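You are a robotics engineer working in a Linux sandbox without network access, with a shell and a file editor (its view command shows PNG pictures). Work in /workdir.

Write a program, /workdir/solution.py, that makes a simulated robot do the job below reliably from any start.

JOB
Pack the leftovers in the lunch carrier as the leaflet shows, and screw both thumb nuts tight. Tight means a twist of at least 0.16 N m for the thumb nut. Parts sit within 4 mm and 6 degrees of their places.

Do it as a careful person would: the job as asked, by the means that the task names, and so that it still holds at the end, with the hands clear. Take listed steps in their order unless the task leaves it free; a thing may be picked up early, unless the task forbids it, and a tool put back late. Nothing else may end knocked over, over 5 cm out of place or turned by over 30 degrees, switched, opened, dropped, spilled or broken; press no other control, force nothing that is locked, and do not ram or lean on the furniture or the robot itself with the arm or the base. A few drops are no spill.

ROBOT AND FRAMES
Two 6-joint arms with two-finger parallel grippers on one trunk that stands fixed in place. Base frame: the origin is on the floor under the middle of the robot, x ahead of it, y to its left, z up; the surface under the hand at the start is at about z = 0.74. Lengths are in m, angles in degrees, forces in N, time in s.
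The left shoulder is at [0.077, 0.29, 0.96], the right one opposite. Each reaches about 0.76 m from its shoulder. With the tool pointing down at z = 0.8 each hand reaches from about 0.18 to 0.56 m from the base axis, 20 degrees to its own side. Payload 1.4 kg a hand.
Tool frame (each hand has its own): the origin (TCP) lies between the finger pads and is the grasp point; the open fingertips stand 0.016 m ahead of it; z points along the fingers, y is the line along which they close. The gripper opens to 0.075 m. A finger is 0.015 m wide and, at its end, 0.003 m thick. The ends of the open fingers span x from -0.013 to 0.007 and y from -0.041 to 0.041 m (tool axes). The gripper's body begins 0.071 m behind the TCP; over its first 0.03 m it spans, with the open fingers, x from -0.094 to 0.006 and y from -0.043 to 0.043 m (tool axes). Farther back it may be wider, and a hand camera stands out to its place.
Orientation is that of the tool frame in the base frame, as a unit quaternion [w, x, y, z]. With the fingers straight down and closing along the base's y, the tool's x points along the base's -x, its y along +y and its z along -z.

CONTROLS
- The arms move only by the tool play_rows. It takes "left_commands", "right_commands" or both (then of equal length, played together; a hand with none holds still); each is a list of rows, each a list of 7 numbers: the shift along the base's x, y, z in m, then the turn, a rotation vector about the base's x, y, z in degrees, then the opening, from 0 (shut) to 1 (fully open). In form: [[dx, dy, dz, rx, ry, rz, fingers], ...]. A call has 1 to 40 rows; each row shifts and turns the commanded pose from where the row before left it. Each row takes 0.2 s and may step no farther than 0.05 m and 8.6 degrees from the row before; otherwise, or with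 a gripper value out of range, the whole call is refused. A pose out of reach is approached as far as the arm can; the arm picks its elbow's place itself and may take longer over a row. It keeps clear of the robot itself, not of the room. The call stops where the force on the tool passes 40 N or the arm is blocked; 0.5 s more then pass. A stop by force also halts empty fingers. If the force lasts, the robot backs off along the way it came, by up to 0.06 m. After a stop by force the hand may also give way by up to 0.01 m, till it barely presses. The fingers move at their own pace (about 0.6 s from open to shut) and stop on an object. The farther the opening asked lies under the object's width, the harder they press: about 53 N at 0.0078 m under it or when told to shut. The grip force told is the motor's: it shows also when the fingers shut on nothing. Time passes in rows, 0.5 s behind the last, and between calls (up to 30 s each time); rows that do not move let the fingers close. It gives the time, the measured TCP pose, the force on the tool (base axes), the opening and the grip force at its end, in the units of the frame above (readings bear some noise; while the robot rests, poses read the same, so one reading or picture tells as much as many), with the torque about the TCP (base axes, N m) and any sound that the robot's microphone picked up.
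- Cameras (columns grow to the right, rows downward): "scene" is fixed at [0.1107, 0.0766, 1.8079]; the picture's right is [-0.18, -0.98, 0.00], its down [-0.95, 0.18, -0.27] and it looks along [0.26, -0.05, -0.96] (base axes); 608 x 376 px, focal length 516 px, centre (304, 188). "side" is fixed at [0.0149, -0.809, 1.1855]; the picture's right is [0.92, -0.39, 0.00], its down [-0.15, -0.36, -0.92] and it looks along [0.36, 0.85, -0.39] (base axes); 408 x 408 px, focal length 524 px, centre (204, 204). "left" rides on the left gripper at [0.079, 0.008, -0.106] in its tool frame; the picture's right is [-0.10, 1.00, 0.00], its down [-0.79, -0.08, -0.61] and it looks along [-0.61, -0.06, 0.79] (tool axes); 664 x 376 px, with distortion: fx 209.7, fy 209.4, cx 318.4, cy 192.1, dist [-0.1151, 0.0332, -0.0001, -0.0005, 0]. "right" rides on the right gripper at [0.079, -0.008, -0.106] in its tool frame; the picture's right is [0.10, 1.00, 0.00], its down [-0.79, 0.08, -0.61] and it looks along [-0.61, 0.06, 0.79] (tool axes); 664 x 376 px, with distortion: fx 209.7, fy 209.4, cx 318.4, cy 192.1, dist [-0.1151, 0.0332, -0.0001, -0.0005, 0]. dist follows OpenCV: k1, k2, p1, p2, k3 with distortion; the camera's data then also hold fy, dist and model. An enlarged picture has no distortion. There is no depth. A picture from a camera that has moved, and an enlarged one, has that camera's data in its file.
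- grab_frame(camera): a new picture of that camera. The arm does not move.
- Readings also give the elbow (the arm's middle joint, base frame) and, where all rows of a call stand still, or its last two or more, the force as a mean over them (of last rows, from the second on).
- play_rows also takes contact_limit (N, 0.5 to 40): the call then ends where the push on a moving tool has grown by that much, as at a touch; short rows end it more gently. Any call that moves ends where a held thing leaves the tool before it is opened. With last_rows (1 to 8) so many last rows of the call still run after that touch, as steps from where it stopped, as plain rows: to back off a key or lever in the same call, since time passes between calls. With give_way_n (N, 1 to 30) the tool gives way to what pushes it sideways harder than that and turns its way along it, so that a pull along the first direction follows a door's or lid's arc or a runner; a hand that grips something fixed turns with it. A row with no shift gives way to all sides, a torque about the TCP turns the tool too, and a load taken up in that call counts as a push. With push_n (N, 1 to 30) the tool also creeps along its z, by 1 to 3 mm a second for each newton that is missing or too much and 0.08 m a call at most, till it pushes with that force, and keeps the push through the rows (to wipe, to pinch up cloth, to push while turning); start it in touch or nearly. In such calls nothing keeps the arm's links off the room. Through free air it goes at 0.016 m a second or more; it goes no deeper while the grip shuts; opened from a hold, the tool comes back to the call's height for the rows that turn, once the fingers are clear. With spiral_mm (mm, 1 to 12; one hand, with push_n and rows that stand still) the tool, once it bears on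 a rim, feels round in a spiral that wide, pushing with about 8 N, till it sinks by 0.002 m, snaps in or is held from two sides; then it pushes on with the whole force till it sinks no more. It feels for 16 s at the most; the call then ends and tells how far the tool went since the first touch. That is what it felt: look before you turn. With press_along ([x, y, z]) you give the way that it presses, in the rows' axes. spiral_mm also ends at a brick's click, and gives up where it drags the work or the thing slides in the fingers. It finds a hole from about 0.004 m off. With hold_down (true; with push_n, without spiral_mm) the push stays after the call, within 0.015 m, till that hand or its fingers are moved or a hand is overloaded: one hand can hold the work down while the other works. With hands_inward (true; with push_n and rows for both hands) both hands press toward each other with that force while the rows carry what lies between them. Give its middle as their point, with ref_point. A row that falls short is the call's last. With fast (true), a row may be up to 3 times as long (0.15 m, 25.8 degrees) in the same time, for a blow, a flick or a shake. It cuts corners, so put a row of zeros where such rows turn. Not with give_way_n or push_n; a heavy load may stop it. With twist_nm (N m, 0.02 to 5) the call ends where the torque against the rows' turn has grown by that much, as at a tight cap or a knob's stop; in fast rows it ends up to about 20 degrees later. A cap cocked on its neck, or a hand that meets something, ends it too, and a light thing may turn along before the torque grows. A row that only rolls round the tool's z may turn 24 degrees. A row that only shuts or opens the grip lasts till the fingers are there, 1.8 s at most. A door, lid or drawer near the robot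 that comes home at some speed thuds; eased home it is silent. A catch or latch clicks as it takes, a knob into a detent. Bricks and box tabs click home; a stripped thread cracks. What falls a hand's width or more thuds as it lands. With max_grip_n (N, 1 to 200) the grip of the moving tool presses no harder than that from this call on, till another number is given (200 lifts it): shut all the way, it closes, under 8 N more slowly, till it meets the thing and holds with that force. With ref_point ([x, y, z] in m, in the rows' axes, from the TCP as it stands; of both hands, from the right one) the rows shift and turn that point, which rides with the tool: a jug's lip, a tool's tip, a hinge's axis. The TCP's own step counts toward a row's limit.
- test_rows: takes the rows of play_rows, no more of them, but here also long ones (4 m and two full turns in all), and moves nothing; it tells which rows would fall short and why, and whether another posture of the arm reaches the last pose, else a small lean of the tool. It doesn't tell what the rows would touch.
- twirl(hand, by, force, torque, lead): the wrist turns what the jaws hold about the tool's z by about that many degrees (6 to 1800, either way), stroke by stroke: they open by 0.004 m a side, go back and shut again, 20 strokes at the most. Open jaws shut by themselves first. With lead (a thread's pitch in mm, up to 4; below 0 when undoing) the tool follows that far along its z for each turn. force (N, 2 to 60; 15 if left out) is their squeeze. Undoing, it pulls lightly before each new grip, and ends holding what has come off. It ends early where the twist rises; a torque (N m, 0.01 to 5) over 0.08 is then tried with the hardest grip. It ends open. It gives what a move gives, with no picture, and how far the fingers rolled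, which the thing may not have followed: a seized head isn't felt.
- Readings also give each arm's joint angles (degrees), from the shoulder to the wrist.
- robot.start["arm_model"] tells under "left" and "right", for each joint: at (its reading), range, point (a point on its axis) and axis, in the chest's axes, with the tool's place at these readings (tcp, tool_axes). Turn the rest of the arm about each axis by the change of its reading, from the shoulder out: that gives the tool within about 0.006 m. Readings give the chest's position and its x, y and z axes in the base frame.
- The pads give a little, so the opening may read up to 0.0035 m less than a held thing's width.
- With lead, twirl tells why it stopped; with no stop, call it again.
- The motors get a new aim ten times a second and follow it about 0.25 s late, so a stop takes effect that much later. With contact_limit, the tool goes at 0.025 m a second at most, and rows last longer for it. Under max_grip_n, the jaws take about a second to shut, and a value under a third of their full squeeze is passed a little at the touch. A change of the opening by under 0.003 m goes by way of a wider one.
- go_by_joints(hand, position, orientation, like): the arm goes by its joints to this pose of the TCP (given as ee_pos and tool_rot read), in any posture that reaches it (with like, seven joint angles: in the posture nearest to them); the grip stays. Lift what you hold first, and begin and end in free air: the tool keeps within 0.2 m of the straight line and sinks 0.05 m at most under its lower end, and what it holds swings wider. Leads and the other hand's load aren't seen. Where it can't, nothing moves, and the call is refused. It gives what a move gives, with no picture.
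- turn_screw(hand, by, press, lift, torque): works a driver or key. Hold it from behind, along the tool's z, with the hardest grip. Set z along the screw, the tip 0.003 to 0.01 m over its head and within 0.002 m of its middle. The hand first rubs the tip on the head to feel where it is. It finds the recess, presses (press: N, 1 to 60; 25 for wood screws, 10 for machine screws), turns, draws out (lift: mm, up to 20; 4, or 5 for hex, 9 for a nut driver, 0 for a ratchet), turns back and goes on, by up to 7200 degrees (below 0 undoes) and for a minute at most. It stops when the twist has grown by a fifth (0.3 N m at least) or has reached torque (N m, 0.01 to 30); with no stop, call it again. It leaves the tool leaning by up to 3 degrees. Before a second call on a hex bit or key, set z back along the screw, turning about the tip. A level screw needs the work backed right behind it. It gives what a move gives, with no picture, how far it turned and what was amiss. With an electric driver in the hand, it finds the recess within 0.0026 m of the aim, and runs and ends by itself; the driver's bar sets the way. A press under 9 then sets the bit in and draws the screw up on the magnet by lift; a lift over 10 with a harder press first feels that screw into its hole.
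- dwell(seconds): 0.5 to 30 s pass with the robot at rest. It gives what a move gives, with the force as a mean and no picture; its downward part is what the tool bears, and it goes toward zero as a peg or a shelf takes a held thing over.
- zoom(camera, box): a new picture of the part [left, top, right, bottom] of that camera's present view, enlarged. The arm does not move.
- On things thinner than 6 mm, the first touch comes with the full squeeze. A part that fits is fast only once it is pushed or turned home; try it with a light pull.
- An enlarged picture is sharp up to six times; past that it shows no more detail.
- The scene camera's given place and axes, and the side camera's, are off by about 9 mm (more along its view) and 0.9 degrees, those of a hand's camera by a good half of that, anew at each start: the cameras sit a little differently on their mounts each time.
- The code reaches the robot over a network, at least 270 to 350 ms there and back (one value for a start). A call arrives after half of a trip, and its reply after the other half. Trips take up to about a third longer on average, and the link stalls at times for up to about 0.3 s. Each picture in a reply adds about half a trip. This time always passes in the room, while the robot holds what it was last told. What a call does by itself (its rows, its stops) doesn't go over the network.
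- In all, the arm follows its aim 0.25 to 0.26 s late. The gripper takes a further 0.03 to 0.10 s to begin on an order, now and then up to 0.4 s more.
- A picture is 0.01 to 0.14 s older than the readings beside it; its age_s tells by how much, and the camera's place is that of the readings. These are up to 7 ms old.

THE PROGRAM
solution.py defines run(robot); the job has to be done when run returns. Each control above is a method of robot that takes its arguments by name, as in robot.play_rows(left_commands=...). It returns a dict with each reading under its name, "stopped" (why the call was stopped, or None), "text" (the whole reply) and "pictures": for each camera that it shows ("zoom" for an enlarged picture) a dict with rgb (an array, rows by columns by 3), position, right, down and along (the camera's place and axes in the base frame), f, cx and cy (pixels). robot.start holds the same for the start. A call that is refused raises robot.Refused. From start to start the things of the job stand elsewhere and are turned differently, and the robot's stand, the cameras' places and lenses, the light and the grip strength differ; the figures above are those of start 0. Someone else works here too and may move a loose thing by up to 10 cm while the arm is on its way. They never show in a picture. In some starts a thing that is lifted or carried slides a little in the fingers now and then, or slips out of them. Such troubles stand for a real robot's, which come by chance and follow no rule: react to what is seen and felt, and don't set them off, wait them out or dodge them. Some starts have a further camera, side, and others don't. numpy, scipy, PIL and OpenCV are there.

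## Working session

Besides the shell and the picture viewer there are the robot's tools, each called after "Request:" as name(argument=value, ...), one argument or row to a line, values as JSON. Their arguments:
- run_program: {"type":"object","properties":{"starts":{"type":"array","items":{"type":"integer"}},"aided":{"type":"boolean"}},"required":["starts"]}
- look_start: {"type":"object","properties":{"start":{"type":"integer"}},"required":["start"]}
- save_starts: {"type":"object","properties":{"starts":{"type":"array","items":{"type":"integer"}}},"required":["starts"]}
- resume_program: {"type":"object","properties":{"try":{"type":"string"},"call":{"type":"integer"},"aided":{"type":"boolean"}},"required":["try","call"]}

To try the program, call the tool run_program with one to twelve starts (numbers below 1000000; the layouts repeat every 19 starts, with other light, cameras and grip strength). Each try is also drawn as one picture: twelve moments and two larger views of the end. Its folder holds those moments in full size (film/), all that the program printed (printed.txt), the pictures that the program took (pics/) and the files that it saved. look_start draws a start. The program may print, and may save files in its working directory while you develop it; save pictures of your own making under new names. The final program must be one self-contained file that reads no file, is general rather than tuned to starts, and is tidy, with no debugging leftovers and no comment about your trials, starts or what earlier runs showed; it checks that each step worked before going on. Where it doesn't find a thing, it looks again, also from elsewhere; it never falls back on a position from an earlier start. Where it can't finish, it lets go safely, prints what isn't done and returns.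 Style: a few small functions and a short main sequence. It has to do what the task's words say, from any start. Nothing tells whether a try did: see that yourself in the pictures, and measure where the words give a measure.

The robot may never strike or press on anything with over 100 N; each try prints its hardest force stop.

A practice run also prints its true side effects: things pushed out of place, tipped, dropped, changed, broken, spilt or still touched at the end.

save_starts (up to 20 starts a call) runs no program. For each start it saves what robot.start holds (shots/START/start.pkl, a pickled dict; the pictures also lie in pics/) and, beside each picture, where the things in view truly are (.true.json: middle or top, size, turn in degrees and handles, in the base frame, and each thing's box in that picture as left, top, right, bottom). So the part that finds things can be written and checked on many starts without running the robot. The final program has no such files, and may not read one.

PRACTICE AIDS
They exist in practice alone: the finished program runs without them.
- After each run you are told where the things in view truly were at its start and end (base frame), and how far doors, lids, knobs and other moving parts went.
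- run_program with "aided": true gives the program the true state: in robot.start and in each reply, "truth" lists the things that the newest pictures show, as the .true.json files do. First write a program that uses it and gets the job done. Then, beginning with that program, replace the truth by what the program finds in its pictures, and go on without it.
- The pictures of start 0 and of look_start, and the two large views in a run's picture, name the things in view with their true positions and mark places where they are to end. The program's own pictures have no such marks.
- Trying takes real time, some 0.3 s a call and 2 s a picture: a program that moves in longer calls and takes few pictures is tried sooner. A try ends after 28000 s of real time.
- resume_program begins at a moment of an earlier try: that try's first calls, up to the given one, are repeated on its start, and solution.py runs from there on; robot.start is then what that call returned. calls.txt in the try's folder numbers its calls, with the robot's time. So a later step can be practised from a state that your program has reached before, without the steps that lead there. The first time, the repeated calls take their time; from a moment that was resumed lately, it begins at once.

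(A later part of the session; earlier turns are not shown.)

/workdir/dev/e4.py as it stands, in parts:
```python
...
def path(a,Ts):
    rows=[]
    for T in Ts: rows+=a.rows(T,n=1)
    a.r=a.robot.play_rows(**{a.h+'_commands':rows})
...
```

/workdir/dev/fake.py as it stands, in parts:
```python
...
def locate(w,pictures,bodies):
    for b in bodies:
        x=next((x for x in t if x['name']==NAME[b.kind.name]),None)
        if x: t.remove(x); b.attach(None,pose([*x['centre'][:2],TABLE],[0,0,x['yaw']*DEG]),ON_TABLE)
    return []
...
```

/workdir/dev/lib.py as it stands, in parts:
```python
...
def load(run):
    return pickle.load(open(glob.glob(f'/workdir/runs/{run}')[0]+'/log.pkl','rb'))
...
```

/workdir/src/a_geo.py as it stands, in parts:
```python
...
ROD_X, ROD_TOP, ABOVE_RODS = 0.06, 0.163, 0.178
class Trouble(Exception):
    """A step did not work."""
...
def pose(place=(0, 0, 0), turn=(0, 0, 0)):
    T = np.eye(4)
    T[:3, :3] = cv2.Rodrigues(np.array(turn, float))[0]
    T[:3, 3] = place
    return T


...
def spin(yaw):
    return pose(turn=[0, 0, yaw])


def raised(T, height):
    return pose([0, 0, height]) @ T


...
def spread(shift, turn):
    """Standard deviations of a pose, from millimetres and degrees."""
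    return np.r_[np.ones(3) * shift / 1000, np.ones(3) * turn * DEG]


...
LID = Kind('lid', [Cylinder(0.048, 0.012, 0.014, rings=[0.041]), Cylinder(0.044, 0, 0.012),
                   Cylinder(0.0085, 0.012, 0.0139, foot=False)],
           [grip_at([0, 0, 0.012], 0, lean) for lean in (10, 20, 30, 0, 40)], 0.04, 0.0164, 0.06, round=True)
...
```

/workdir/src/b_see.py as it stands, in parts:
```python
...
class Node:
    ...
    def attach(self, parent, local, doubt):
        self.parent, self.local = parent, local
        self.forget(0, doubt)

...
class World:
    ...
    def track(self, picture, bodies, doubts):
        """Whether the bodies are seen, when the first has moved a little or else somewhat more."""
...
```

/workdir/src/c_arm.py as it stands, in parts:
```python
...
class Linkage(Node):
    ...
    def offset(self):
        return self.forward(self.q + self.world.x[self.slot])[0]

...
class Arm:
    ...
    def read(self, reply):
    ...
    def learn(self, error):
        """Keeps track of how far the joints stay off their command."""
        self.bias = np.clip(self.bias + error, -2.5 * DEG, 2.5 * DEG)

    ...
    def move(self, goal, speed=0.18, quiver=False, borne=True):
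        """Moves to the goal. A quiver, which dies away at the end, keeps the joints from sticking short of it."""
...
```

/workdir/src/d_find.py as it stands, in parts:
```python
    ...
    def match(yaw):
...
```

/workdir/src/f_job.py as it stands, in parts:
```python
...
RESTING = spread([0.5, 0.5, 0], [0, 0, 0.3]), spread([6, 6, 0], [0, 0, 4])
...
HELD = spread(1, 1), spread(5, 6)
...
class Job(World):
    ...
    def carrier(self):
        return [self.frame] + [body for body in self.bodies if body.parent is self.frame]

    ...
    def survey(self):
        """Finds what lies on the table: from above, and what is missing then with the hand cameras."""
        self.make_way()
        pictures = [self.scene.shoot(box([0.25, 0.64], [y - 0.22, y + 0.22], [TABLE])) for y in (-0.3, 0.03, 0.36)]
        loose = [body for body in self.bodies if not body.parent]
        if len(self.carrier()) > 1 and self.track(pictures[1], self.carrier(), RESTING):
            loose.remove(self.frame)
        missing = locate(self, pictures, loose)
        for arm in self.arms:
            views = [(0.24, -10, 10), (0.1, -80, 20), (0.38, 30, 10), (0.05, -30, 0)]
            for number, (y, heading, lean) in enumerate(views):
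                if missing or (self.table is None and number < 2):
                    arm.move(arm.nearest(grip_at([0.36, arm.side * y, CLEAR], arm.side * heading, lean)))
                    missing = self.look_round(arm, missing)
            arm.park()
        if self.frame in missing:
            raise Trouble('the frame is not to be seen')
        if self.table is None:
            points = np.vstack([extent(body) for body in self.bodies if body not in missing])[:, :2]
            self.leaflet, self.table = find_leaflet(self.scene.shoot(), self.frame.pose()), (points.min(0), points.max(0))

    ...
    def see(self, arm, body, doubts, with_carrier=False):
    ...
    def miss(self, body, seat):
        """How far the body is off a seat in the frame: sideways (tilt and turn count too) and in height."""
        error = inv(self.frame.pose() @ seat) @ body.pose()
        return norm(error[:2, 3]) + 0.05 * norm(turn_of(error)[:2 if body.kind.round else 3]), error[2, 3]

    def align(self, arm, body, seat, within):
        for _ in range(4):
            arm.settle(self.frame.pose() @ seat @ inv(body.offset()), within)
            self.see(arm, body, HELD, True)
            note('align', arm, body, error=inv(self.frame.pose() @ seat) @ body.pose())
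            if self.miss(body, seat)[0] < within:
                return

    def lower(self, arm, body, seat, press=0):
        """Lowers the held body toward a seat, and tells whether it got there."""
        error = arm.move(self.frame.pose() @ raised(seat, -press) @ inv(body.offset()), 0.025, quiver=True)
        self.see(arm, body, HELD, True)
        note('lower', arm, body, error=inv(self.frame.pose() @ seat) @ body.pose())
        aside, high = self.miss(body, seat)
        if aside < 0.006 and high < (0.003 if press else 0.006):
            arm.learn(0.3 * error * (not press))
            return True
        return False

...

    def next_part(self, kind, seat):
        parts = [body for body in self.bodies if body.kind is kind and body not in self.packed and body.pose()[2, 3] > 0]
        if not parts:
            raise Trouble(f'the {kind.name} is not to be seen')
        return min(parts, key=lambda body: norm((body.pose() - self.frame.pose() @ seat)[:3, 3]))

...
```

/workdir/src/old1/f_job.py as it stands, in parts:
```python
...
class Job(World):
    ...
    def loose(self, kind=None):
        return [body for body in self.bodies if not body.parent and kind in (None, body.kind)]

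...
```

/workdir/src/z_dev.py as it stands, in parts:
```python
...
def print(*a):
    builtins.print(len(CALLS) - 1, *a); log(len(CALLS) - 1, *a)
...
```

View /workdir/tmp/a.png

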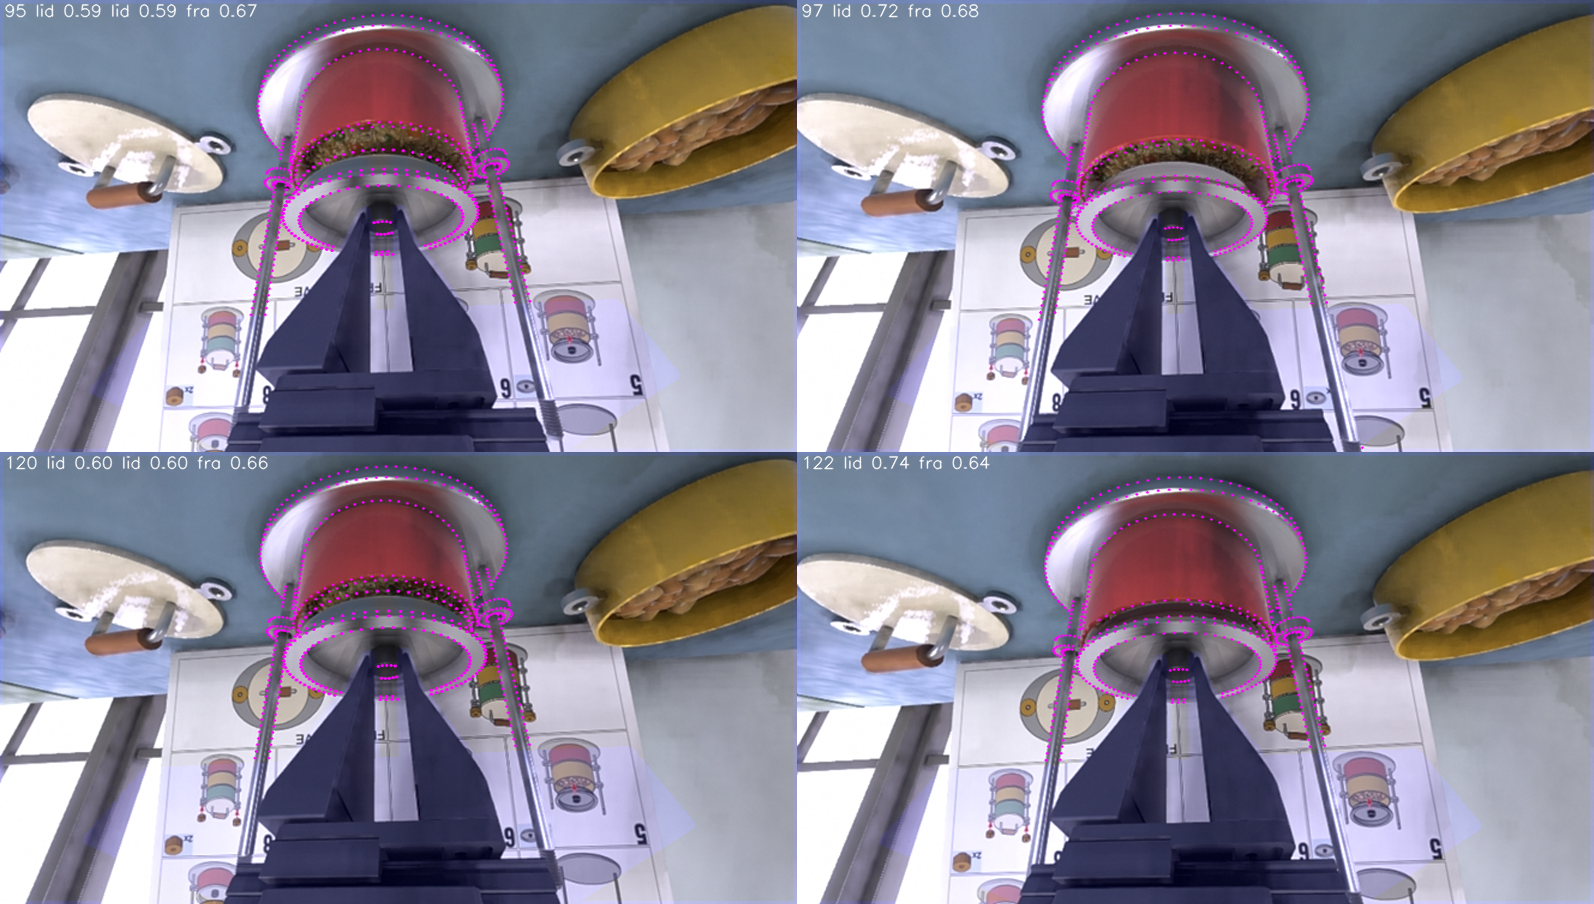

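```bash
cd /workdir/runs; awk '$1>=440 && $1<=470 || $2>=440 && $2<=470' 023_start20/notes.txt | cut -c1-170 | head -40; python3 - <<'E'
import re,glob,collections
st=collections.defaultdict(list)
for f in sorted(glob.glob('/workdir/runs/019_*/notes.txt')+glob.glob('/workdir/runs/023_*/notes.txt')):
    L=open(f).read()
    for b in re.split(r'\n(?=pack )',L)[1:]:
        ls=b.split('\n'); kind=ls[0].split()[1]
        tags=[(l.split()[2],l) for l in ls if re.match(r' ?\d+ +\d+s ',l)]
        fails=[tags[i][1] for i in range(len(tags)-1) if tags[i][0]=='lower' and tags[i+1][0]=='align']
        st[kind].append(len(fails))
        for l in fails[:2]: print(f.split('/')[3],ls[0][5:],l[:135])
for k,v in st.items(): print(k,len(v),collections.Counter(v))
E
```

```text
171  460s at grip   err  -0.9   1.8  -1.6 r -0.1 -0.1 -0.2 m 76 79 | z 0.740 t 0 xy [  9 175] y -88 est 0.7400 t 0.0 w 21.5
174  463s lifted    err   0.1   0.6  -1.3 r  0.0 -0.2 -1.7 m 80 | z 0.765 t 1 xy [ 11 172] y -90 est 0.7676 t 0.2 w 4.2
440 c 9.6 0.23  2.5  1.9  0.4 hd -72.2 w 23.4 Tz 0.33 | 0.888 -139 fr [0.473, -0.009] -91 cov 1 
441 c10.8 0.10  2.1  2.0 -0.0 hd -73.4 w 23.4 Tz 0.20 | 0.888 -140 fr [0.473, -0.009] -91 cov 1 
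442 c12.0 0.23  2.3  1.9  0.3 hd -74.5 w 23.4 Tz 0.33 | 0.888 -141 fr [0.473, -0.009] -91 cov 1 
443 c13.2 0.09  2.1  1.8 -0.1 hd -75.6 w 23.4 Tz 0.19 | 0.888 -142 fr [0.473, -0.009] -92 cov 1 
444 c14.4 0.14  2.4  1.9  0.2 hd -77.3 w 23.4 Tz 0.24 | 0.888 -144 fr [0.473, -0.009] -92 cov 1 
445 c15.6 0.10  2.6  1.8  0.2 hd -78.6 w 23.4 Tz 0.20 | 0.888 -145 fr [0.473, -0.009] -92 cov 1 
446 c16.8 0.11  2.3  1.6  0.3 hd -79.3 w 23.4 Tz 0.21 | 0.888 -146 fr [0.473, -0.009] -92 cov 1 
447 c18.0 0.13  2.7  2.0  0.0 hd -80.9 w 23.4 Tz 0.23 | 0.888 -148 fr [0.473, -0.009] -92 cov 1 
448 c19.2 0.20  2.5  1.7  0.1 hd -82.0 w 23.4 Tz 0.30 | 0.888 -149 fr [0.473, -0.009] -92 cov 1 
449 c20.4 0.20  2.7  2.0 -0.1 hd -83.3 w 23.4 Tz 0.30 | 0.888 -150 fr [0.473, -0.009] -92 cov 1 
450 c21.6 0.35  3.2  1.9  0.2 hd -83.8 w 23.4 Tz 0.45 | 0.888 -151 fr [0.473, -0.009] -92 cov 1 
451 c22.8 0.31  3.3  2.0 -0.2 hd -84.5 w 23.4 Tz 0.41 | 0.888 -151 fr [0.473, -0.008] -92 cov 1 
452 c24.0 0.38  3.5  1.9 -0.1 hd -85.0 w 23.4 Tz 0.48 | 0.888 -151 fr [0.473, -0.008] -93 cov 1 
  ! 454 play_rows stopped in row 14 (left hand): the held thing left the tool; the commanded pose is now the measured one []
454 Trouble: the left arm was stopped: stopped in row 14 (left hand): the held thing left the tool; the commanded pose is now the measured one
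467 1452s at grip   err  -2.7  -1.2  -1.8 r  0.4 -0.6  0.2 m 71 57 57 | z 0.888 t 0 xy [ 4 60] y -151 est 0.8872 t 0.3 w 38.2
468 fwd   2.4  0.1  2.6 hd -6.9 w 24.8 Tz 0.10 | 0.888 -150 fr [0.474, -0.007] -94 cov 1 STOP
469 c 1.2 0.07  2.5  0.1  3.5 hd -8.0 w 24.7 Tz 0.17 | 0.888 -152 fr [0.474, -0.007] -94 cov 1 
470 c 2.4 0.07  2.5  0.1  3.8 hd -9.0 w 24.7 Tz 0.17 | 0.888 -152 fr [0.474, -0.007] -94 cov 1 
019_start12 lid left [-0.004  0.001  0.02 ] 20  91  272s lower     err   3.3  -1.3   8.0 r -0.5 -1.2  0.1 m 77 69 | z 0.791 t 2 xy [ 3 -1] y -76 est 0.7908 t 1.5 w 16.7
019_start13 cover right [-0.005  0.     0.036] 30 210  572s lower     err   3.0  -4.1  13.5 r -1.4 -0.7 -0.0 m 65 76 | z 0.902 t 2 xy [4 3] y -94 est 0.9027 t 1.6 w 14.1
019_start16 cover right [-0.005  0.     0.036] 30 222  641s lower     err   3.3  -3.3  12.6 r -0.8 -0.6 -0.2 m 70 75 | z 0.902 t 1 xy [3 3] y -94 est 0.9017 t 0.9 w 14.3
019_start18 red tier left [0.004 0.047 0.044] 20  43  130s lower     err  -2.5  -6.8  12.9 r -2.6  0.5  0.1 m 76 85 | z 0.870 t 4 xy [ 6 -3] y -90 est 0.8730 t 2.7 w 4.7
019_start18 red tier left [0.004 0.047 0.044] 20  51  151s lower     err  -2.7  -7.4  12.6 r -2.4  0.5 -0.1 m 77 84 | z 0.870 t 4 xy [ 7 -3] y -90 est 0.8726 t 2.4 w 4.7
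019_start2 lid left [-0.005  0.001  0.019] 30 121  380s lower     err   8.1  -6.6  10.1 r -1.8 -1.8  0.3 m 71 60 | z 0.790 t 3 xy [10 -4] y 100 est 0.7918 t 2.6 w 16.3
019_start2 nut left [-0.004  0.004  0.019] 30 286  809s lower     err   4.8   0.2   6.4 r -0.3 -1.5 -0.1 m 87 56 56 | z 0.902 t 3 xy [  5 -59] y 99 est 0.9016 t 1.6 w 23.2
019_start2 nut left [-0.004  0.004  0.019] 30 296  835s lower     err   5.5   1.1   6.3 r -0.4 -1.4  0.1 m 87 54 55 | z 0.902 t 3 xy [  5 -58] y 99 est 0.9015 t 1.5 w 23.2
019_start4 lid right [-0.005  0.003  0.019] 30  67  205s lower     err  10.9  -1.2  10.3 r -0.2 -3.0 -0.5 m 70 62 | z 0.790 t 3 xy [10  5] y -69 est 0.7920 t 2.9 w 16.0
019_start4 lid right [-0.004  0.004  0.019] 30 127  364s lower     err   1.9  -0.5   6.1 r -0.6 -1.4 -0.3 m 71 63 | z 0.833 t 2 xy [2 1] y -32 est 0.8333 t 1.5 w 16.6
019_start5 nut right [ 0.001 -0.004  0.02 ] 20 203  541s lower     err   1.4   3.1   5.5 r  1.1 -0.9 -0.0 m 87 69 | z 0.902 t 2 xy [  2 -59] y 76 est 0.9008 t 1.4 w 25.0
019_start6 lid right [-0.005  0.003  0.019] 30  79  240s lower     err   9.6  -0.6   9.7 r -0.4 -2.5 -0.2 m 68 59 59 | z 0.791 t 3 xy [8 4] y -74 est 0.7913 t 2.5 w 16.3
019_start6 lid right [-0.005  0.003  0.019] 30  87  259s lower     err   9.2  -1.9   9.6 r -0.7 -2.9 -0.2 m 67 61 | z 0.790 t 3 xy [9 2] y -74 est 0.7913 t 3.0 w 16.3
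019_start6 cover right [-0.007  0.     0.035] 40 215  602s lower     err   2.8  -4.7  13.4 r -1.2 -0.8 -0.1 m 62 69 | z 0.902 t 1 xy [4 2] y -91 est 0.9025 t 1.4 w 14.0
019_start6 cover right [-0.007  0.     0.035] 40 221  617s lower     err   4.4  -4.7  13.6 r -1.0 -0.7 -0.2 m 59 59 72 | z 0.902 t 1 xy [4 4] y -91 est 0.9027 t 1.2 w 14.0
019_start7 lid left [-0.005  0.003  0.019] 30  90  270s lower     err   4.0  -2.2   8.0 r -1.3 -2.3  0.3 m 75 66 | z 0.789 t 3 xy [ 5 -1] y 166 est 0.7903 t 2.9 w 16.6
019_start7 cover right [-0.007  0.     0.035] 40 233  650s lower     err   3.3  -4.5  13.1 r -1.5 -1.1 -0.0 m 66 70 | z 0.902 t 2 xy [5 3] y -95 est 0.9035 t 1.9 w 14.2
023_start20 lid left [-0.005  0.003  0.019] 30  75  202s lower     err   6.6  -6.7   9.0 r -2.2 -1.7  0.5 m 66 64 | z 0.789 t 3 xy [ 9 -2] y -59 est 0.7908 t 2.8 w 16.2
023_start20 lid left [-0.005  0.003  0.019] 30  80  213s lower     err   5.6  -6.8   9.0 r -2.2 -1.5  0.3 m 69 64 | z 0.789 t 3 xy [ 8 -3] y -59 est 0.7908 t 2.7 w 16.2
023_start27 lid right [-0.005  0.001  0.019] 30 133  360s lower     err   9.4  -0.5   8.9 r -0.2 -2.3 -0.5 m 72 68 | z 0.836 t 3 xy [9 1] y 91 est 0.8361 t 2.3 w 16.3
023_start28 lid left [-0.005  0.001  0.019] 30 122  343s lower     err   4.9  -4.5   9.1 r -1.3 -1.4  0.0 m 72 63 | z 0.790 t 2 xy [ 6 -3] y 106 est 0.7917 t 2.1 w 16.3
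023_start28 nut right [-0.006  0.002  0.018] 40 280  746s lower     err   1.6  -5.4   6.3 r -1.3 -0.5 -0.1 m 67 63 | z 0.903 t 2 xy [  4 -59] y 96 est 0.9027 t 1.4 w 23.0
023_start29 lid right [-0.001  0.005  0.019] 30 126  349s lower     err   1.6  -1.5   5.6 r -0.7 -0.6 -0.0 m 67 68 | z 0.834 t 1 xy [2 1] y 77 est 0.8327 t 1.0 w 16.6
023_start29 nut left [-0.004  0.004  0.019] 30 248  674s lower     err   7.9  -0.8   7.4 r -0.4 -2.0  0.4 m 89 58 60 | z 0.903 t 2 xy [  7 -62] y 36 est 0.9026 t 2.1 w 25.0
023_start29 nut left [-0.004  0.004  0.019] 30 256  694s lower     err   5.5  -0.4   7.2 r -0.5 -1.7  0.3 m 82 59 59 | z 0.903 t 1 xy [  5 -61] y 35 est 0.9024 t 1.7 w 25.0
023_start30 lid left [-0.005  0.001  0.019] 30 113  299s lower     err  10.0  -4.8   9.1 r -1.3 -2.4  0.5 m 60 62 | z 0.790 t 3 xy [11 -2] y -69 est 0.7913 t 2.7 w 16.4
023_start30 lid left [-0.005  0.001  0.019] 30 123  324s lower     err   8.4  -2.6   9.3 r -0.7 -2.1  0.4 m 61 64 | z 0.790 t 3 xy [ 9 -1] y -68 est 0.7914 t 2.2 w 16.4
023_start30 lid right [-0.005  0.003  0.019] 30 190  496s lower     err   8.8   1.4   8.2 r  0.2 -2.2 -0.5 m 69 67 | z 0.836 t 2 xy [8 5] y -58 est 0.8361 t 2.1 w 16.5
023_start30 lid right [-0.005  0.003  0.019] 30 208  543s lower     err   7.6  -2.0   8.6 r -1.0 -2.9 -0.3 m 70 70 | z 0.834 t 3 xy [8 2] y -58 est 0.8364 t 3.1 w 16.5
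023_start34 cover right [-0.005  0.     0.036] 30 208  582s lower     err   2.2  -4.3  12.2 r -1.1 -0.5 -0.3 m 64 73 | z 0.902 t 1 xy [4 1] y -90 est 0.9013 t 1.1 w 14.2
023_start7 lid left [-0.004  0.004  0.019] 30  91  239s lower     err   4.8 -11.4   9.3 r -2.6 -0.9 -0.0 m 69 66 | z 0.790 t 3 xy [11 -6] y -180 est 0.7922 t 3.0 w 16.4
red 22 Counter({0: 21, 2: 1})
lid 47 Counter({0: 34, 1: 9, 2: 3, 7: 1})
yellow 22 Counter({0: 22})
green 21 Counter({0: 21})
cover 23 Counter({0: 18, 1: 4, 2: 1})
nut 49 Counter({0: 45, 2: 2, 1: 2})
```

```bash
cd /workdir/runs; grep -B3 -A1 -E "slipped|left the tool;.*\[\]" 01[5-9]_*/notes.txt 023_*/notes.txt | grep -v " c *[0-9]*\.[0-9] " | cut -c1-190 | head -90
```

```text
015_start3/notes.txt-shift lid right [ 0.38  -0.082] 10
015_start3/notes.txt- 26  106s at grip   err   0.7  -0.6   1.3 r  0.1  0.1 -0.1 m 0 80 80 | z 0.740 t 0 xy [-128 -125] y -93 est 0.7400 t 0.0 w 39.9
015_start3/notes.txt- 29  110s lifted    err   0.2  -0.1   1.0 r  0.0 -0.0 -0.1 m 73 | z 0.759 t 1 xy [-130 -127] y -93 est 0.7602 t 1.0 w 16.5
015_start3/notes.txt:  ! 30 play_rows stopped in row 6 (right hand): the held thing left the tool; the commanded pose is now the measured one []
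015_start3/notes.txt-30 Trouble: the right arm was stopped: stopped in row 6 (right hand): the held thing left the tool; the commanded pose is now the measured one
--
015_start3/notes.txt-pack lid right [-0.004  0.001  0.02 ] 20
015_start3/notes.txt-111  336s at grip   err  -0.9   0.1  -1.0 r -0.2 -0.1 -0.1 m 82 75 | z 0.740 t 0 xy [ -46 -246] y -98 est 0.7393 t 0.3 w 40.3
015_start3/notes.txt-114  339s lifted    err  -3.2  -1.5 -26.3 r  0.3  0.7 -0.3 m 27 53 | z 0.740 t 0 xy [ -50 -249] y -94 est 0.7400 t 1.3 w 0.1
015_start3/notes.txt:  ! 115 play_rows stopped in row 1 (right hand): the held thing left the tool; the commanded pose is now the measured one []
015_start3/notes.txt-115 Trouble: the right arm was stopped: stopped in row 1 (right hand): the held thing left the tool; the commanded pose is now the measured one
--
015_start9/notes.txt-pack nut right [-0.006  0.002  0.018] 40
015_start9/notes.txt-288  746s at grip   err  -0.5  -0.2  -0.6 r -0.0 -0.1  0.1 m 85 83 | z 0.740 t 0 xy [-104   -6] y 10 est 0.7400 t 0.0 w 38.0
015_start9/notes.txt-291  750s lifted    err   0.2  -0.1  -0.4 r -0.2  0.2  0.0 m 78 | z 0.761 t 2 xy [-108  -12] y 8 est 0.7622 t 1.3 w 23.3
015_start9/notes.txt:  ! 292 play_rows stopped in row 6 (right hand): the held thing left the tool; the commanded pose is now the measured one []
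015_start9/notes.txt-292 Trouble: the right arm was stopped: stopped in row 6 (right hand): the held thing left the tool; the commanded pose is now the measured one
--
019_start16/notes.txt-## 20 packing the red tier
019_start16/notes.txt-shift red tier left [0.309 0.276] 20
019_start16/notes.txt- 26   95s at grip   err   1.5  -0.4  -0.5 r  0.0  0.2  0.1 m 0 74 76 | z 0.740 t 0 xy [-133  387] y 152 est 0.7400 t 0.0 w 21.7
019_start16/notes.txt:28 Trouble: the red tier slipped
019_start16/notes.txt-shift red tier left [0.309 0.276] 20
--
023_start20/notes.txt:  ! 454 play_rows stopped in row 14 (left hand): the held thing left the tool; the commanded pose is now the measured one []
023_start20/notes.txt-454 Trouble: the left arm was stopped: stopped in row 14 (left hand): the held thing left the tool; the commanded pose is now the measured one
--
023_start22/notes.txt- 56  174s released  err   2.6   1.1  -0.1 r -0.0  0.3 -3.7 m 76 68 | z 0.740 t 0 xy [0.422, -0.014] y -92 est 0.7399 t 0.3 w 44.7
023_start22/notes.txt-pack red tier left [0.004 0.047 0.044] 20
023_start22/notes.txt- 63  194s at grip   err   0.4   0.3  -0.1 r -0.2  0.0  0.1 m 72 73 | z 0.740 t 0 xy [ 96 463] y -19 est 0.7400 t 0.0 w 21.3
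023_start22/notes.txt:65 Trouble: the red tier slipped
023_start22/notes.txt-pack red tier left [0.004 0.047 0.044] 20
--
023_start28/notes.txt-## 84 packing the lid
023_start28/notes.txt-pack lid left [-0.005  0.001  0.019] 30
023_start28/notes.txt- 94  260s at grip   err  -1.5   0.8  -0.4 r -0.3 -0.2 -0.1 m 76 74 | z 0.740 t 0 xy [ -84 -129] y 92 est 0.7399 t 0.0 w 40.4
023_start28/notes.txt:96 Trouble: the lid slipped
023_start28/notes.txt-pack lid left [-0.005  0.001  0.019] 30
--
023_start29/notes.txt-## 164 packing the cover
023_start29/notes.txt-pack cover right [-0.005  0.     0.036] 30
023_start29/notes.txt-173  478s at grip   err  -0.9  -1.0  -1.8 r  0.4  0.1 -0.1 m 71 70 | z 0.740 t 0 xy [  22 -192] y -86 est 0.7400 t 0.0 w 40.4
023_start29/notes.txt:175 Trouble: the cover slipped
023_start29/notes.txt-pack cover right [-0.005  0.     0.036] 30
--
023_start36/notes.txt-pack lid right [-0.005  0.001  0.019] 30
023_start36/notes.txt-139  374s at grip   err  -1.1   0.9  -0.6 r  0.1 -0.3 -0.0 m 80 75 | z 0.740 t 0 xy [  75 -293] y -77 est 0.7400 t 0.0 w 40.1
023_start36/notes.txt-142  378s lifted    err  -2.3   0.8 -19.9 r  0.5 -0.8  0.0 m 53 58 | z 0.740 t 0 xy [  69 -293] y -77 est 0.7413 t 0.2 w 18.0
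023_start36/notes.txt:  ! 143 play_rows stopped in row 1 (right hand): the held thing left the tool; the commanded pose is now the measured one []
023_start36/notes.txt-143 Trouble: the right arm was stopped: stopped in row 1 (right hand): the held thing left the tool; the commanded pose is now the measured one
```

```bash
cd /workdir/runs; cat 015_start9/printed.txt 015_start3/printed.txt; grep -A8 "^292 Trouble" 015_start9/notes.txt | cut -c1-170; grep -A6 "^30 Trouble" 015_start3/notes.txt | cut -c1-170; cd /workdir/dev; cat lib.py; python3 - <<'E'
import sys; sys.path.insert(0,'/workdir/dev')
from lib import *
for run,cs,nm in (('015_start9',range(289,300),'thumb nut'),('015_start3',range(28,36),'inner lid')):
    L=load(run)
    for c in cs:
        n,kw,r=L['calls'][c]
        print(c,n,r.get('time_s'),r.get('right_ee_pos'),r.get('right_width'),[(t['centre'],t['tilt']) for t in r.get('truth') or [] if t['name']==nm], [ (k,v) for k,v in r.items() if 'heard' in k or 'sound' in k])
E
```

```text
61 Trouble: the red tier is not where it was
292 Trouble: the right arm was stopped: stopped in row 6 (right hand): the held thing left the tool; the commanded pose is now the measured one
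30 Trouble: the right arm was stopped: stopped in row 6 (right hand): the held thing left the tool; the commanded pose is now the measured one
115 Trouble: the right arm was stopped: stopped in row 1 (right hand): the held thing left the tool; the commanded pose is now the measured one
142 Trouble: the lid is not where it was
292 Trouble: the right arm was stopped: stopped in row 6 (right hand): the held thing left the tool; the commanded pose is now the measured one
pack nut right [-0.    -0.004  0.02 ] 20
306  791s at grip   err  -0.9   0.3   0.4 r -0.1 -0.0  0.1 m 0 85 84 | z 0.740 t 0 xy [-110   -7] y 13 est 0.7400 t 0.0 w 38.2
309  794s lifted    err   0.0   0.3  -0.2 r -0.7 -0.2  0.0 m 85 | z 0.760 t 1 xy [-113  -10] y 25 est 0.7609 t 1.4 w 23.3
313  802s align     err  -1.9  -1.6  -4.2 r -0.3  0.1  0.1 m 88 71 | z 0.915 t 1 xy [ -6 -59] y 4 est 0.9140 t 0.3 w 22.9
317  813s align     err  -0.6   0.6  -0.5 r -0.3 -0.1  0.2 m 90 71 | z 0.911 t 1 xy [ -4 -58] y 4 est 0.9097 t 0.3 w 22.9
319  817s lower     err   3.9   2.3   5.8 r  1.0 -0.9 -0.3 m 88 71 | z 0.902 t 2 xy [  0 -59] y 4 est 0.9010 t 1.3 w 22.9
322  823s align     err  -1.2   0.3   0.7 r -0.1  0.2 -0.4 m 90 70 | z 0.912 t 1 xy [ -5 -59] y 4 est 0.9109 t 0.2 w 22.9
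324  828s lower     err  -0.1   0.3  -2.2 r -0.3 -0.2  0.1 m 87 72 | z 0.895 t 0 xy [ -4 -60] y 4 est 0.8930 t 0.4 w 22.9
30 Trouble: the right arm was stopped: stopped in row 6 (right hand): the held thing left the tool; the commanded pose is now the measured one
shift lid right [ 0.38  -0.247] 10
 43  164s at grip   err  -0.5  -1.2  -2.0 r -0.2 -0.1  0.1 m 79 82 78 | z 0.740 t 0 xy [-127 -129] y -98 est 0.7400 t 0.0 w 40.1
 46  168s lifted    err   0.6  -0.2  -1.8 r -0.0  0.1  0.0 m 73 | z 0.763 t 0 xy [-130 -131] y -98 est 0.7642 t 0.2 w 16.3
 54  185s released  err   0.2   0.0  -0.0 r  0.1  0.2  0.0 m 72 83 | z 0.740 t 0 xy [-130 -333] y -98 est 0.7400 t 0.2 w 40.3
shift frame left [ 0.432 -0.01 ] 20
 62  210s at grip   err   2.2  -0.7   1.3 r -0.1  0.2  0.0 m 73 73 | z 0.740 t 0 xy [0.514, 0.09] y -90 est 0.7401 t 0.0 w 45.0
import pickle,sys,time,glob,json,os
sys.path.insert(0,'/workdir/dev')
from mont import mont
def load_src(*names):
    return ''.join(open('/workdir/src/'+n).read() for n in names)
def load(run):
    return pickle.load(open(glob.glob(f'/workdir/runs/{run}')[0]+'/log.pkl','rb'))
def pics(L):
    return [(i,list(r['pictures'].values())[0]) for i,(n,k,r) in enumerate(L['calls']) if n in('zoom','grab_frame')]
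SRC=['a_geo.py','b_see.py','c_arm.py','d_find.py','e_plan.py','f_job.py','z_dev.py']
RESTORE="""
def restore(L,o):
    class R: start=L['calls'][0][2]
    w=Job(R); nodes=put_state(w,o['state'])
    pic=Picture(list(L['calls'][o['call']][2]['pictures'].values())[0],nodes[o['cam']])
    pic.clear=np.unpackbits(o['clear'])[:pic.clear.size].reshape(pic.clear.shape)
    return w,pic,[nodes[b] for b in o['bodies']]
"""
289 play_rows 747.8 [0.3477, -0.0131, 0.7586] 0.0233 [([0.382, 0.058, 0.748], 0), ([0.355, -0.013, 0.748], 1)] []
290 play_rows 749.7 [0.3446, -0.0173, 0.7807] 0.0233 [([0.382, 0.058, 0.748], 0), ([0.351, -0.018, 0.77], 2)] []
291 zoom None None None [([0.382, 0.058, 0.748], 0), ([0.351, -0.018, 0.77], 2)] []
292 play_rows 752.5 [0.3455, -0.019, 0.9467] 0.0 [([0.382, 0.058, 0.748], 0), ([0.349, -0.013, 0.748], 0)] []
293 play_rows 753.9 [0.3457, -0.0192, 0.9467] 0.0181 [([0.382, 0.058, 0.748], 0), ([0.349, -0.013, 0.748], 0)] []
294 play_rows 755.2 [0.3433, -0.0214, 0.9621] 0.0181 [([0.382, 0.058, 0.748], 0), ([0.349, -0.013, 0.748], 0)] []
295 play_rows 760.9 [0.1498, -0.5235, 0.9778] 0.0181 [([0.382, 0.058, 0.748], 0), ([0.349, -0.013, 0.748], 0)] []
296 zoom None None None [([0.382, 0.058, 0.748], 0), ([0.349, -0.013, 0.748], 0)] []
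297 zoom None None None [([0.382, 0.058, 0.748], 0), ([0.349, -0.013, 0.748], 0)] []
298 zoom None None None [([0.382, 0.058, 0.748], 0), ([0.349, -0.013, 0.748], 0)] []
299 play_rows 771.8 [0.3491, -0.0208, 0.9725] 0.0382 [([0.382, 0.058, 0.748], 0), ([0.349, -0.013, 0.748], 0)] []
28 play_rows 109.8 [0.3811, -0.0363, 0.7816] 0.0165 [([0.384, -0.037, 0.767], 1), ([0.497, -0.272, 0.747], 0)] []
29 zoom None None None [([0.384, -0.037, 0.767], 1), ([0.497, -0.272, 0.747], 0)] []
30 play_rows 113.1 [0.3831, -0.0359, 0.9353] 0.0003 [([0.387, -0.039, 0.747], 0), ([0.497, -0.272, 0.747], 0)] []
31 play_rows 114.6 [0.3829, -0.0357, 0.9354] 0.018 [([0.387, -0.039, 0.747], 0), ([0.497, -0.272, 0.747], 0)] []
32 play_rows 116.1 [0.3838, -0.0365, 0.975] 0.018 [([0.387, -0.039, 0.747], 0), ([0.497, -0.272, 0.747], 0)] []
33 play_rows 121.4 [0.1551, -0.5268, 0.9788] 0.018 [([0.387, -0.039, 0.747], 0), ([0.497, -0.272, 0.747], 0)] []
34 zoom None None None [([0.387, -0.039, 0.747], 0), ([0.497, -0.272, 0.747], 0)] []
35 zoom None None None [([0.387, -0.039, 0.747], 0), ([0.497, -0.272, 0.747], 0)] []
```

```bash
cd /workdir/runs; python3 - <<'E'
import re,glob,collections,numpy as np
st=collections.defaultdict(list); lo=collections.defaultdict(list)
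for f in sorted(glob.glob('/workdir/runs/019_*/notes.txt')+glob.glob('/workdir/runs/023_*/notes.txt')):
    L=open(f).read()
    for b in re.split(r'\n(?=pack |screw |shift )',L)[1:]:
        ls=b.split('\n'); kind=ls[0].split()[0]+' '+ls[0].split()[1]; lean=ls[0].split()[-1]
        for l in ls:
            m=re.search(r'at grip +err +(\S+) +(\S+) +(\S+) r',l)
            if m: st[kind].append([float(v) for v in m.groups()]); lo[lean].append([float(v) for v in m.groups()])
for k,v in sorted(st.items()): print(k,len(v),np.mean(v,0).round(2),np.std(v,0).round(2))
for k,v in sorted(lo.items()): print(k,len(v),np.mean(v,0).round(2),np.std(v,0).round(2))
E
```

```text
pack cover 21 [-0.11  0.15  0.08] [0.98 0.88 0.97]
pack green 20 [-0.12  0.15 -0.29] [0.53 0.68 0.45]
pack lid 45 [-1.03  0.14 -0.34] [0.57 0.83 0.62]
pack nut 37 [-0.29  0.08 -0.21] [1.11 0.84 0.96]
pack red 21 [ 0.01 -0.15 -0.51] [0.85 0.8  0.65]
pack yellow 20 [-0.26  1.04 -0.22] [0.66 0.81 0.62]
screw left 39 [-0.24  0.01 -0.17] [1.14 0.77 1.05]
screw right 37 [0.09 0.11 0.12] [0.91 0.88 1.4 ]
shift frame 8 [ 0.35 -0.16  0.35] [1.56 0.65 1.28]
shift lid 1 [ 0.4 -0.7 -1.1] [0. 0. 0.]
shift nut 3 [-0.7   0.47  0.87] [0.65 0.7  0.42]
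shift red 3 [ 0.33  0.1  -0.53] [0.85 0.37 0.29]
10 4 [-0.1  -0.    0.05] [0.94 0.82 0.76]
20 92 [-0.11  0.17 -0.21] [0.96 0.85 0.84]
30 146 [-0.38  0.12 -0.13] [1.   0.86 1.02]
38 1 [ 0.2 -0.1 -0.1] [0. 0. 0.]
40 12 [-0.44  0.27 -0.24] [1.11 0.83 1.15]
```

```bash
cd /workdir/src; mkdir -p old2; cp *.py old2/; python3 - <<'E'
import re
s=open('f_job.py').read()
# dev hooks out
s=re.sub(r'\n +(note|log|tell)\(.*', '', s)
old=s[s.index("    def lower(self"):s.index("    def next_part")]
new='''    def lower(self, arm, body, seat, lead=(0, 0, 0)):
        """Lowers the held body toward a seat, aiming off it by the lead, and tells whether it got there."""
        error = arm.move(self.frame.pose() @ pose(lead) @ seat @ inv(body.offset()), 0.025, quiver=True)
        self.see(arm, body, HELD, True)
        aside, high = self.miss(body, seat)
        arrived = aside < 0.006 and high < (0.003 if lead[2] else 0.006)
        if arrived and not any(lead):
            arm.learn(0.3 * error)
        return arrived

    def enter(self, arm, body, seat):
        """Gets the held body onto its rods, or a lid into its tier, and gives its height over the seat.

        Where it lands on an edge, it is lifted again and aimed against the way it slid."""
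        mouth = body.solids[0].low if body.kind is LID else ROD_TOP - seat[2, 3] - body.kind.ears
        height, lead = max(mouth - 0.014, 0), np.zeros(2)
        for _ in range(6):
            self.align(arm, body, pose([*lead, mouth + 0.007]) @ seat, 0.0015)
            if self.lower(arm, body, raised(seat, height), [*lead, 0 if height else -0.004]):
                return height
            slide = (inv(self.frame.pose()) @ body.pose() - seat)[:2, 3]
            lead += self.random.normal(0, 0.0005, 2) - 0.0013 * slide / norm(slide)
            arm.move(raised(arm.tool.pose(), 0.016), 0.03)
        raise Trouble(f'the {body} does not go in')

'''
s=s.replace(old,new)
old=s[s.index("        loose = [body for body in self.bodies if not body.parent]"):s.index("        for arm in self.arms:\n            views")]
new='''        loose, before = [body for body in self.bodies if not body.parent], self.frame.pose()
        if len(self.carrier()) > 1 and self.track(pictures[1], self.carrier(), RESTING):
            loose.remove(self.frame)
        missing = locate(self, pictures, loose)
'''
s=s.replace(old,new)
s=s.replace('''            raise Trouble('the frame is not to be seen')
''','''            raise Trouble('the frame is not to be seen')
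        if self.frame.pose()[:, 0] @ before[:, 0] < 0:
            self.frame.attach(None, self.frame.pose() @ spin(np.pi), spread([5, 5, 0.2], [0.1, 0.1, 4]))
''')
open('f_job.py','w').write(s)
E
sed -n 28,56p f_job.py; grep -n "ears" *.py
```

```text
        """How far the points stay from the leaflet and from the robot's trunk."""
        x, y, z = (points - self.leaflet).T
        leaflet = np.max([0.23 * z - x, np.abs(y) - 0.21, z - 0.3], axis=0) - 0.006
        return min(leaflet.min(), np.maximum(points[:, 0] - 0.18, points[:, 2] - 0.85).min())

    def make_way(self, arm=None):
        for other in self.arms:
            if other is not arm:
                other.park()

    def survey(self):
        """Finds what lies on the table: from above, and what is missing then with the hand cameras."""
        self.make_way()
        pictures = [self.scene.shoot(box([0.25, 0.64], [y - 0.22, y + 0.22], [TABLE])) for y in (-0.3, 0.03, 0.36)]
        loose, before = [body for body in self.bodies if not body.parent], self.frame.pose()
        if len(self.carrier()) > 1 and self.track(pictures[1], self.carrier(), RESTING):
            loose.remove(self.frame)
        missing = locate(self, pictures, loose)
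        for arm in self.arms:
            views = [(0.24, -10, 10), (0.1, -80, 20), (0.38, 30, 10), (0.05, -30, 0)]
            for number, (y, heading, lean) in enumerate(views):
                if missing or (self.table is None and number < 2):
                    arm.move(arm.nearest(grip_at([0.36, arm.side * y, CLEAR], arm.side * heading, lean)))
                    missing = self.look_round(arm, missing)
            arm.park()
        if self.frame in missing:
            raise Trouble('the frame is not to be seen')
        if self.frame.pose()[:, 0] @ before[:, 0] < 0:
            self.frame.attach(None, self.frame.pose() @ spin(np.pi), spread([5, 5, 0.2], [0.1, 0.1, 4]))
a_geo.py:75:# The parts are made of cylinders, with the foot at z = 0 and the ears along x.
f_job.py:186:        mouth = body.solids[0].low if body.kind is LID else ROD_TOP - seat[2, 3] - body.kind.ears
f_job.py:259:        """Turns the held nut on in small steps; tells whether it bears well over the asked twist."""
```

```bash
cd /workdir/dev; python3 - <<'E'
from lib import *
import numpy as np,re
for run in ['023_start22','023_start29','023_start30','023_start36','023_start20','023_start12']:
    L=load(run); print(run); prev=None
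    for c,(n,kw,r) in enumerate(L['calls']):
        if c<330 or n!='play_rows': continue
        tr=r.get('truth') or []
        f=[t for t in tr if t['name']=='carrier frame']; nu=sorted([t for t in tr if t['name']=='thumb nut'],key=lambda t:t['centre'][1])
        if not f or len(nu)<2: continue
        now=(np.array(f[0]['centre'][:2]),f[0]['yaw'],[np.array(t['centre'][:2]) for t in nu])
        if prev and (abs(now[1]-prev[1])>=3):
            print('  ',c,'twist' if 'twist_nm' in kw else 'strain' if kw.get('max_grip_n')==200 else 'other',r['stopped'] and 'STOP','dyaw',now[1]-prev[1],'dc',(1000*(now[0]-prev[0])).round(),'nuts',[(1000*(a-b)).round() for a,b in zip(now[2],prev[2])], [k[:5] for k in kw if 'commands' in k])
            prev=now
        prev=prev or now
E
```

```text
023_start22
   407 strain None dyaw -3.0 dc [0. 2.] nuts [array([-2.,  3.]), array([4., 2.])] ['left_']
   415 strain None dyaw -3.0 dc [1. 3.] nuts [array([-4.,  3.]), array([5., 2.])] ['left_']
   469 strain None dyaw -3.0 dc [-1.  0.] nuts [array([-3.,  0.]), array([1., 0.])] ['right']
023_start29
   434 twist STOP dyaw -3.0 dc [-1.  1.] nuts [array([-4.,  1.]), array([3., 1.])] ['left_']
   438 strain None dyaw -3.0 dc [1. 3.] nuts [array([-2.,  3.]), array([4., 2.])] ['left_']
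   457 strain None dyaw -3.0 dc [0. 0.] nuts [array([-3.,  0.]), array([3., 0.])] ['right']
   463 strain None dyaw -3.0 dc [-1. -3.] nuts [array([-5., -1.]), array([ 3., -3.])] ['right']
   482 strain None dyaw -3.0 dc [-1. -1.] nuts [array([-4., -1.]), array([ 1., -2.])] ['right']
023_start30
   466 strain None dyaw -3.0 dc [1. 2.] nuts [array([-2.,  2.]), array([ 89., -45.])] ['left_']
   470 strain None dyaw -3.0 dc [0. 2.] nuts [array([-3.,  3.]), array([4., 2.])] ['left_']
   539 strain None dyaw -3.0 dc [-1.  1.] nuts [array([-4.,  1.]), array([2., 1.])] ['left_']
023_start36
   450 other None dyaw -3.0 dc [0. 1.] nuts [array([-3.,  1.]), array([3., 1.])] ['right']
023_start20
   454 twist STOP dyaw -3.0 dc [1. 2.] nuts [array([-2.,  2.]), array([5., 2.])] ['left_']
   474 strain None dyaw -3.0 dc [-3.  1.] nuts [array([-6.,  1.]), array([1., 0.])] ['left_']
   510 strain None dyaw -3.0 dc [-2.  0.] nuts [array([-5.,  1.]), array([0., 0.])] ['right']
023_start12
   428 twist None dyaw -3.0 dc [-1.  2.] nuts [array([-5.,  3.]), array([2., 2.])] ['right']
```

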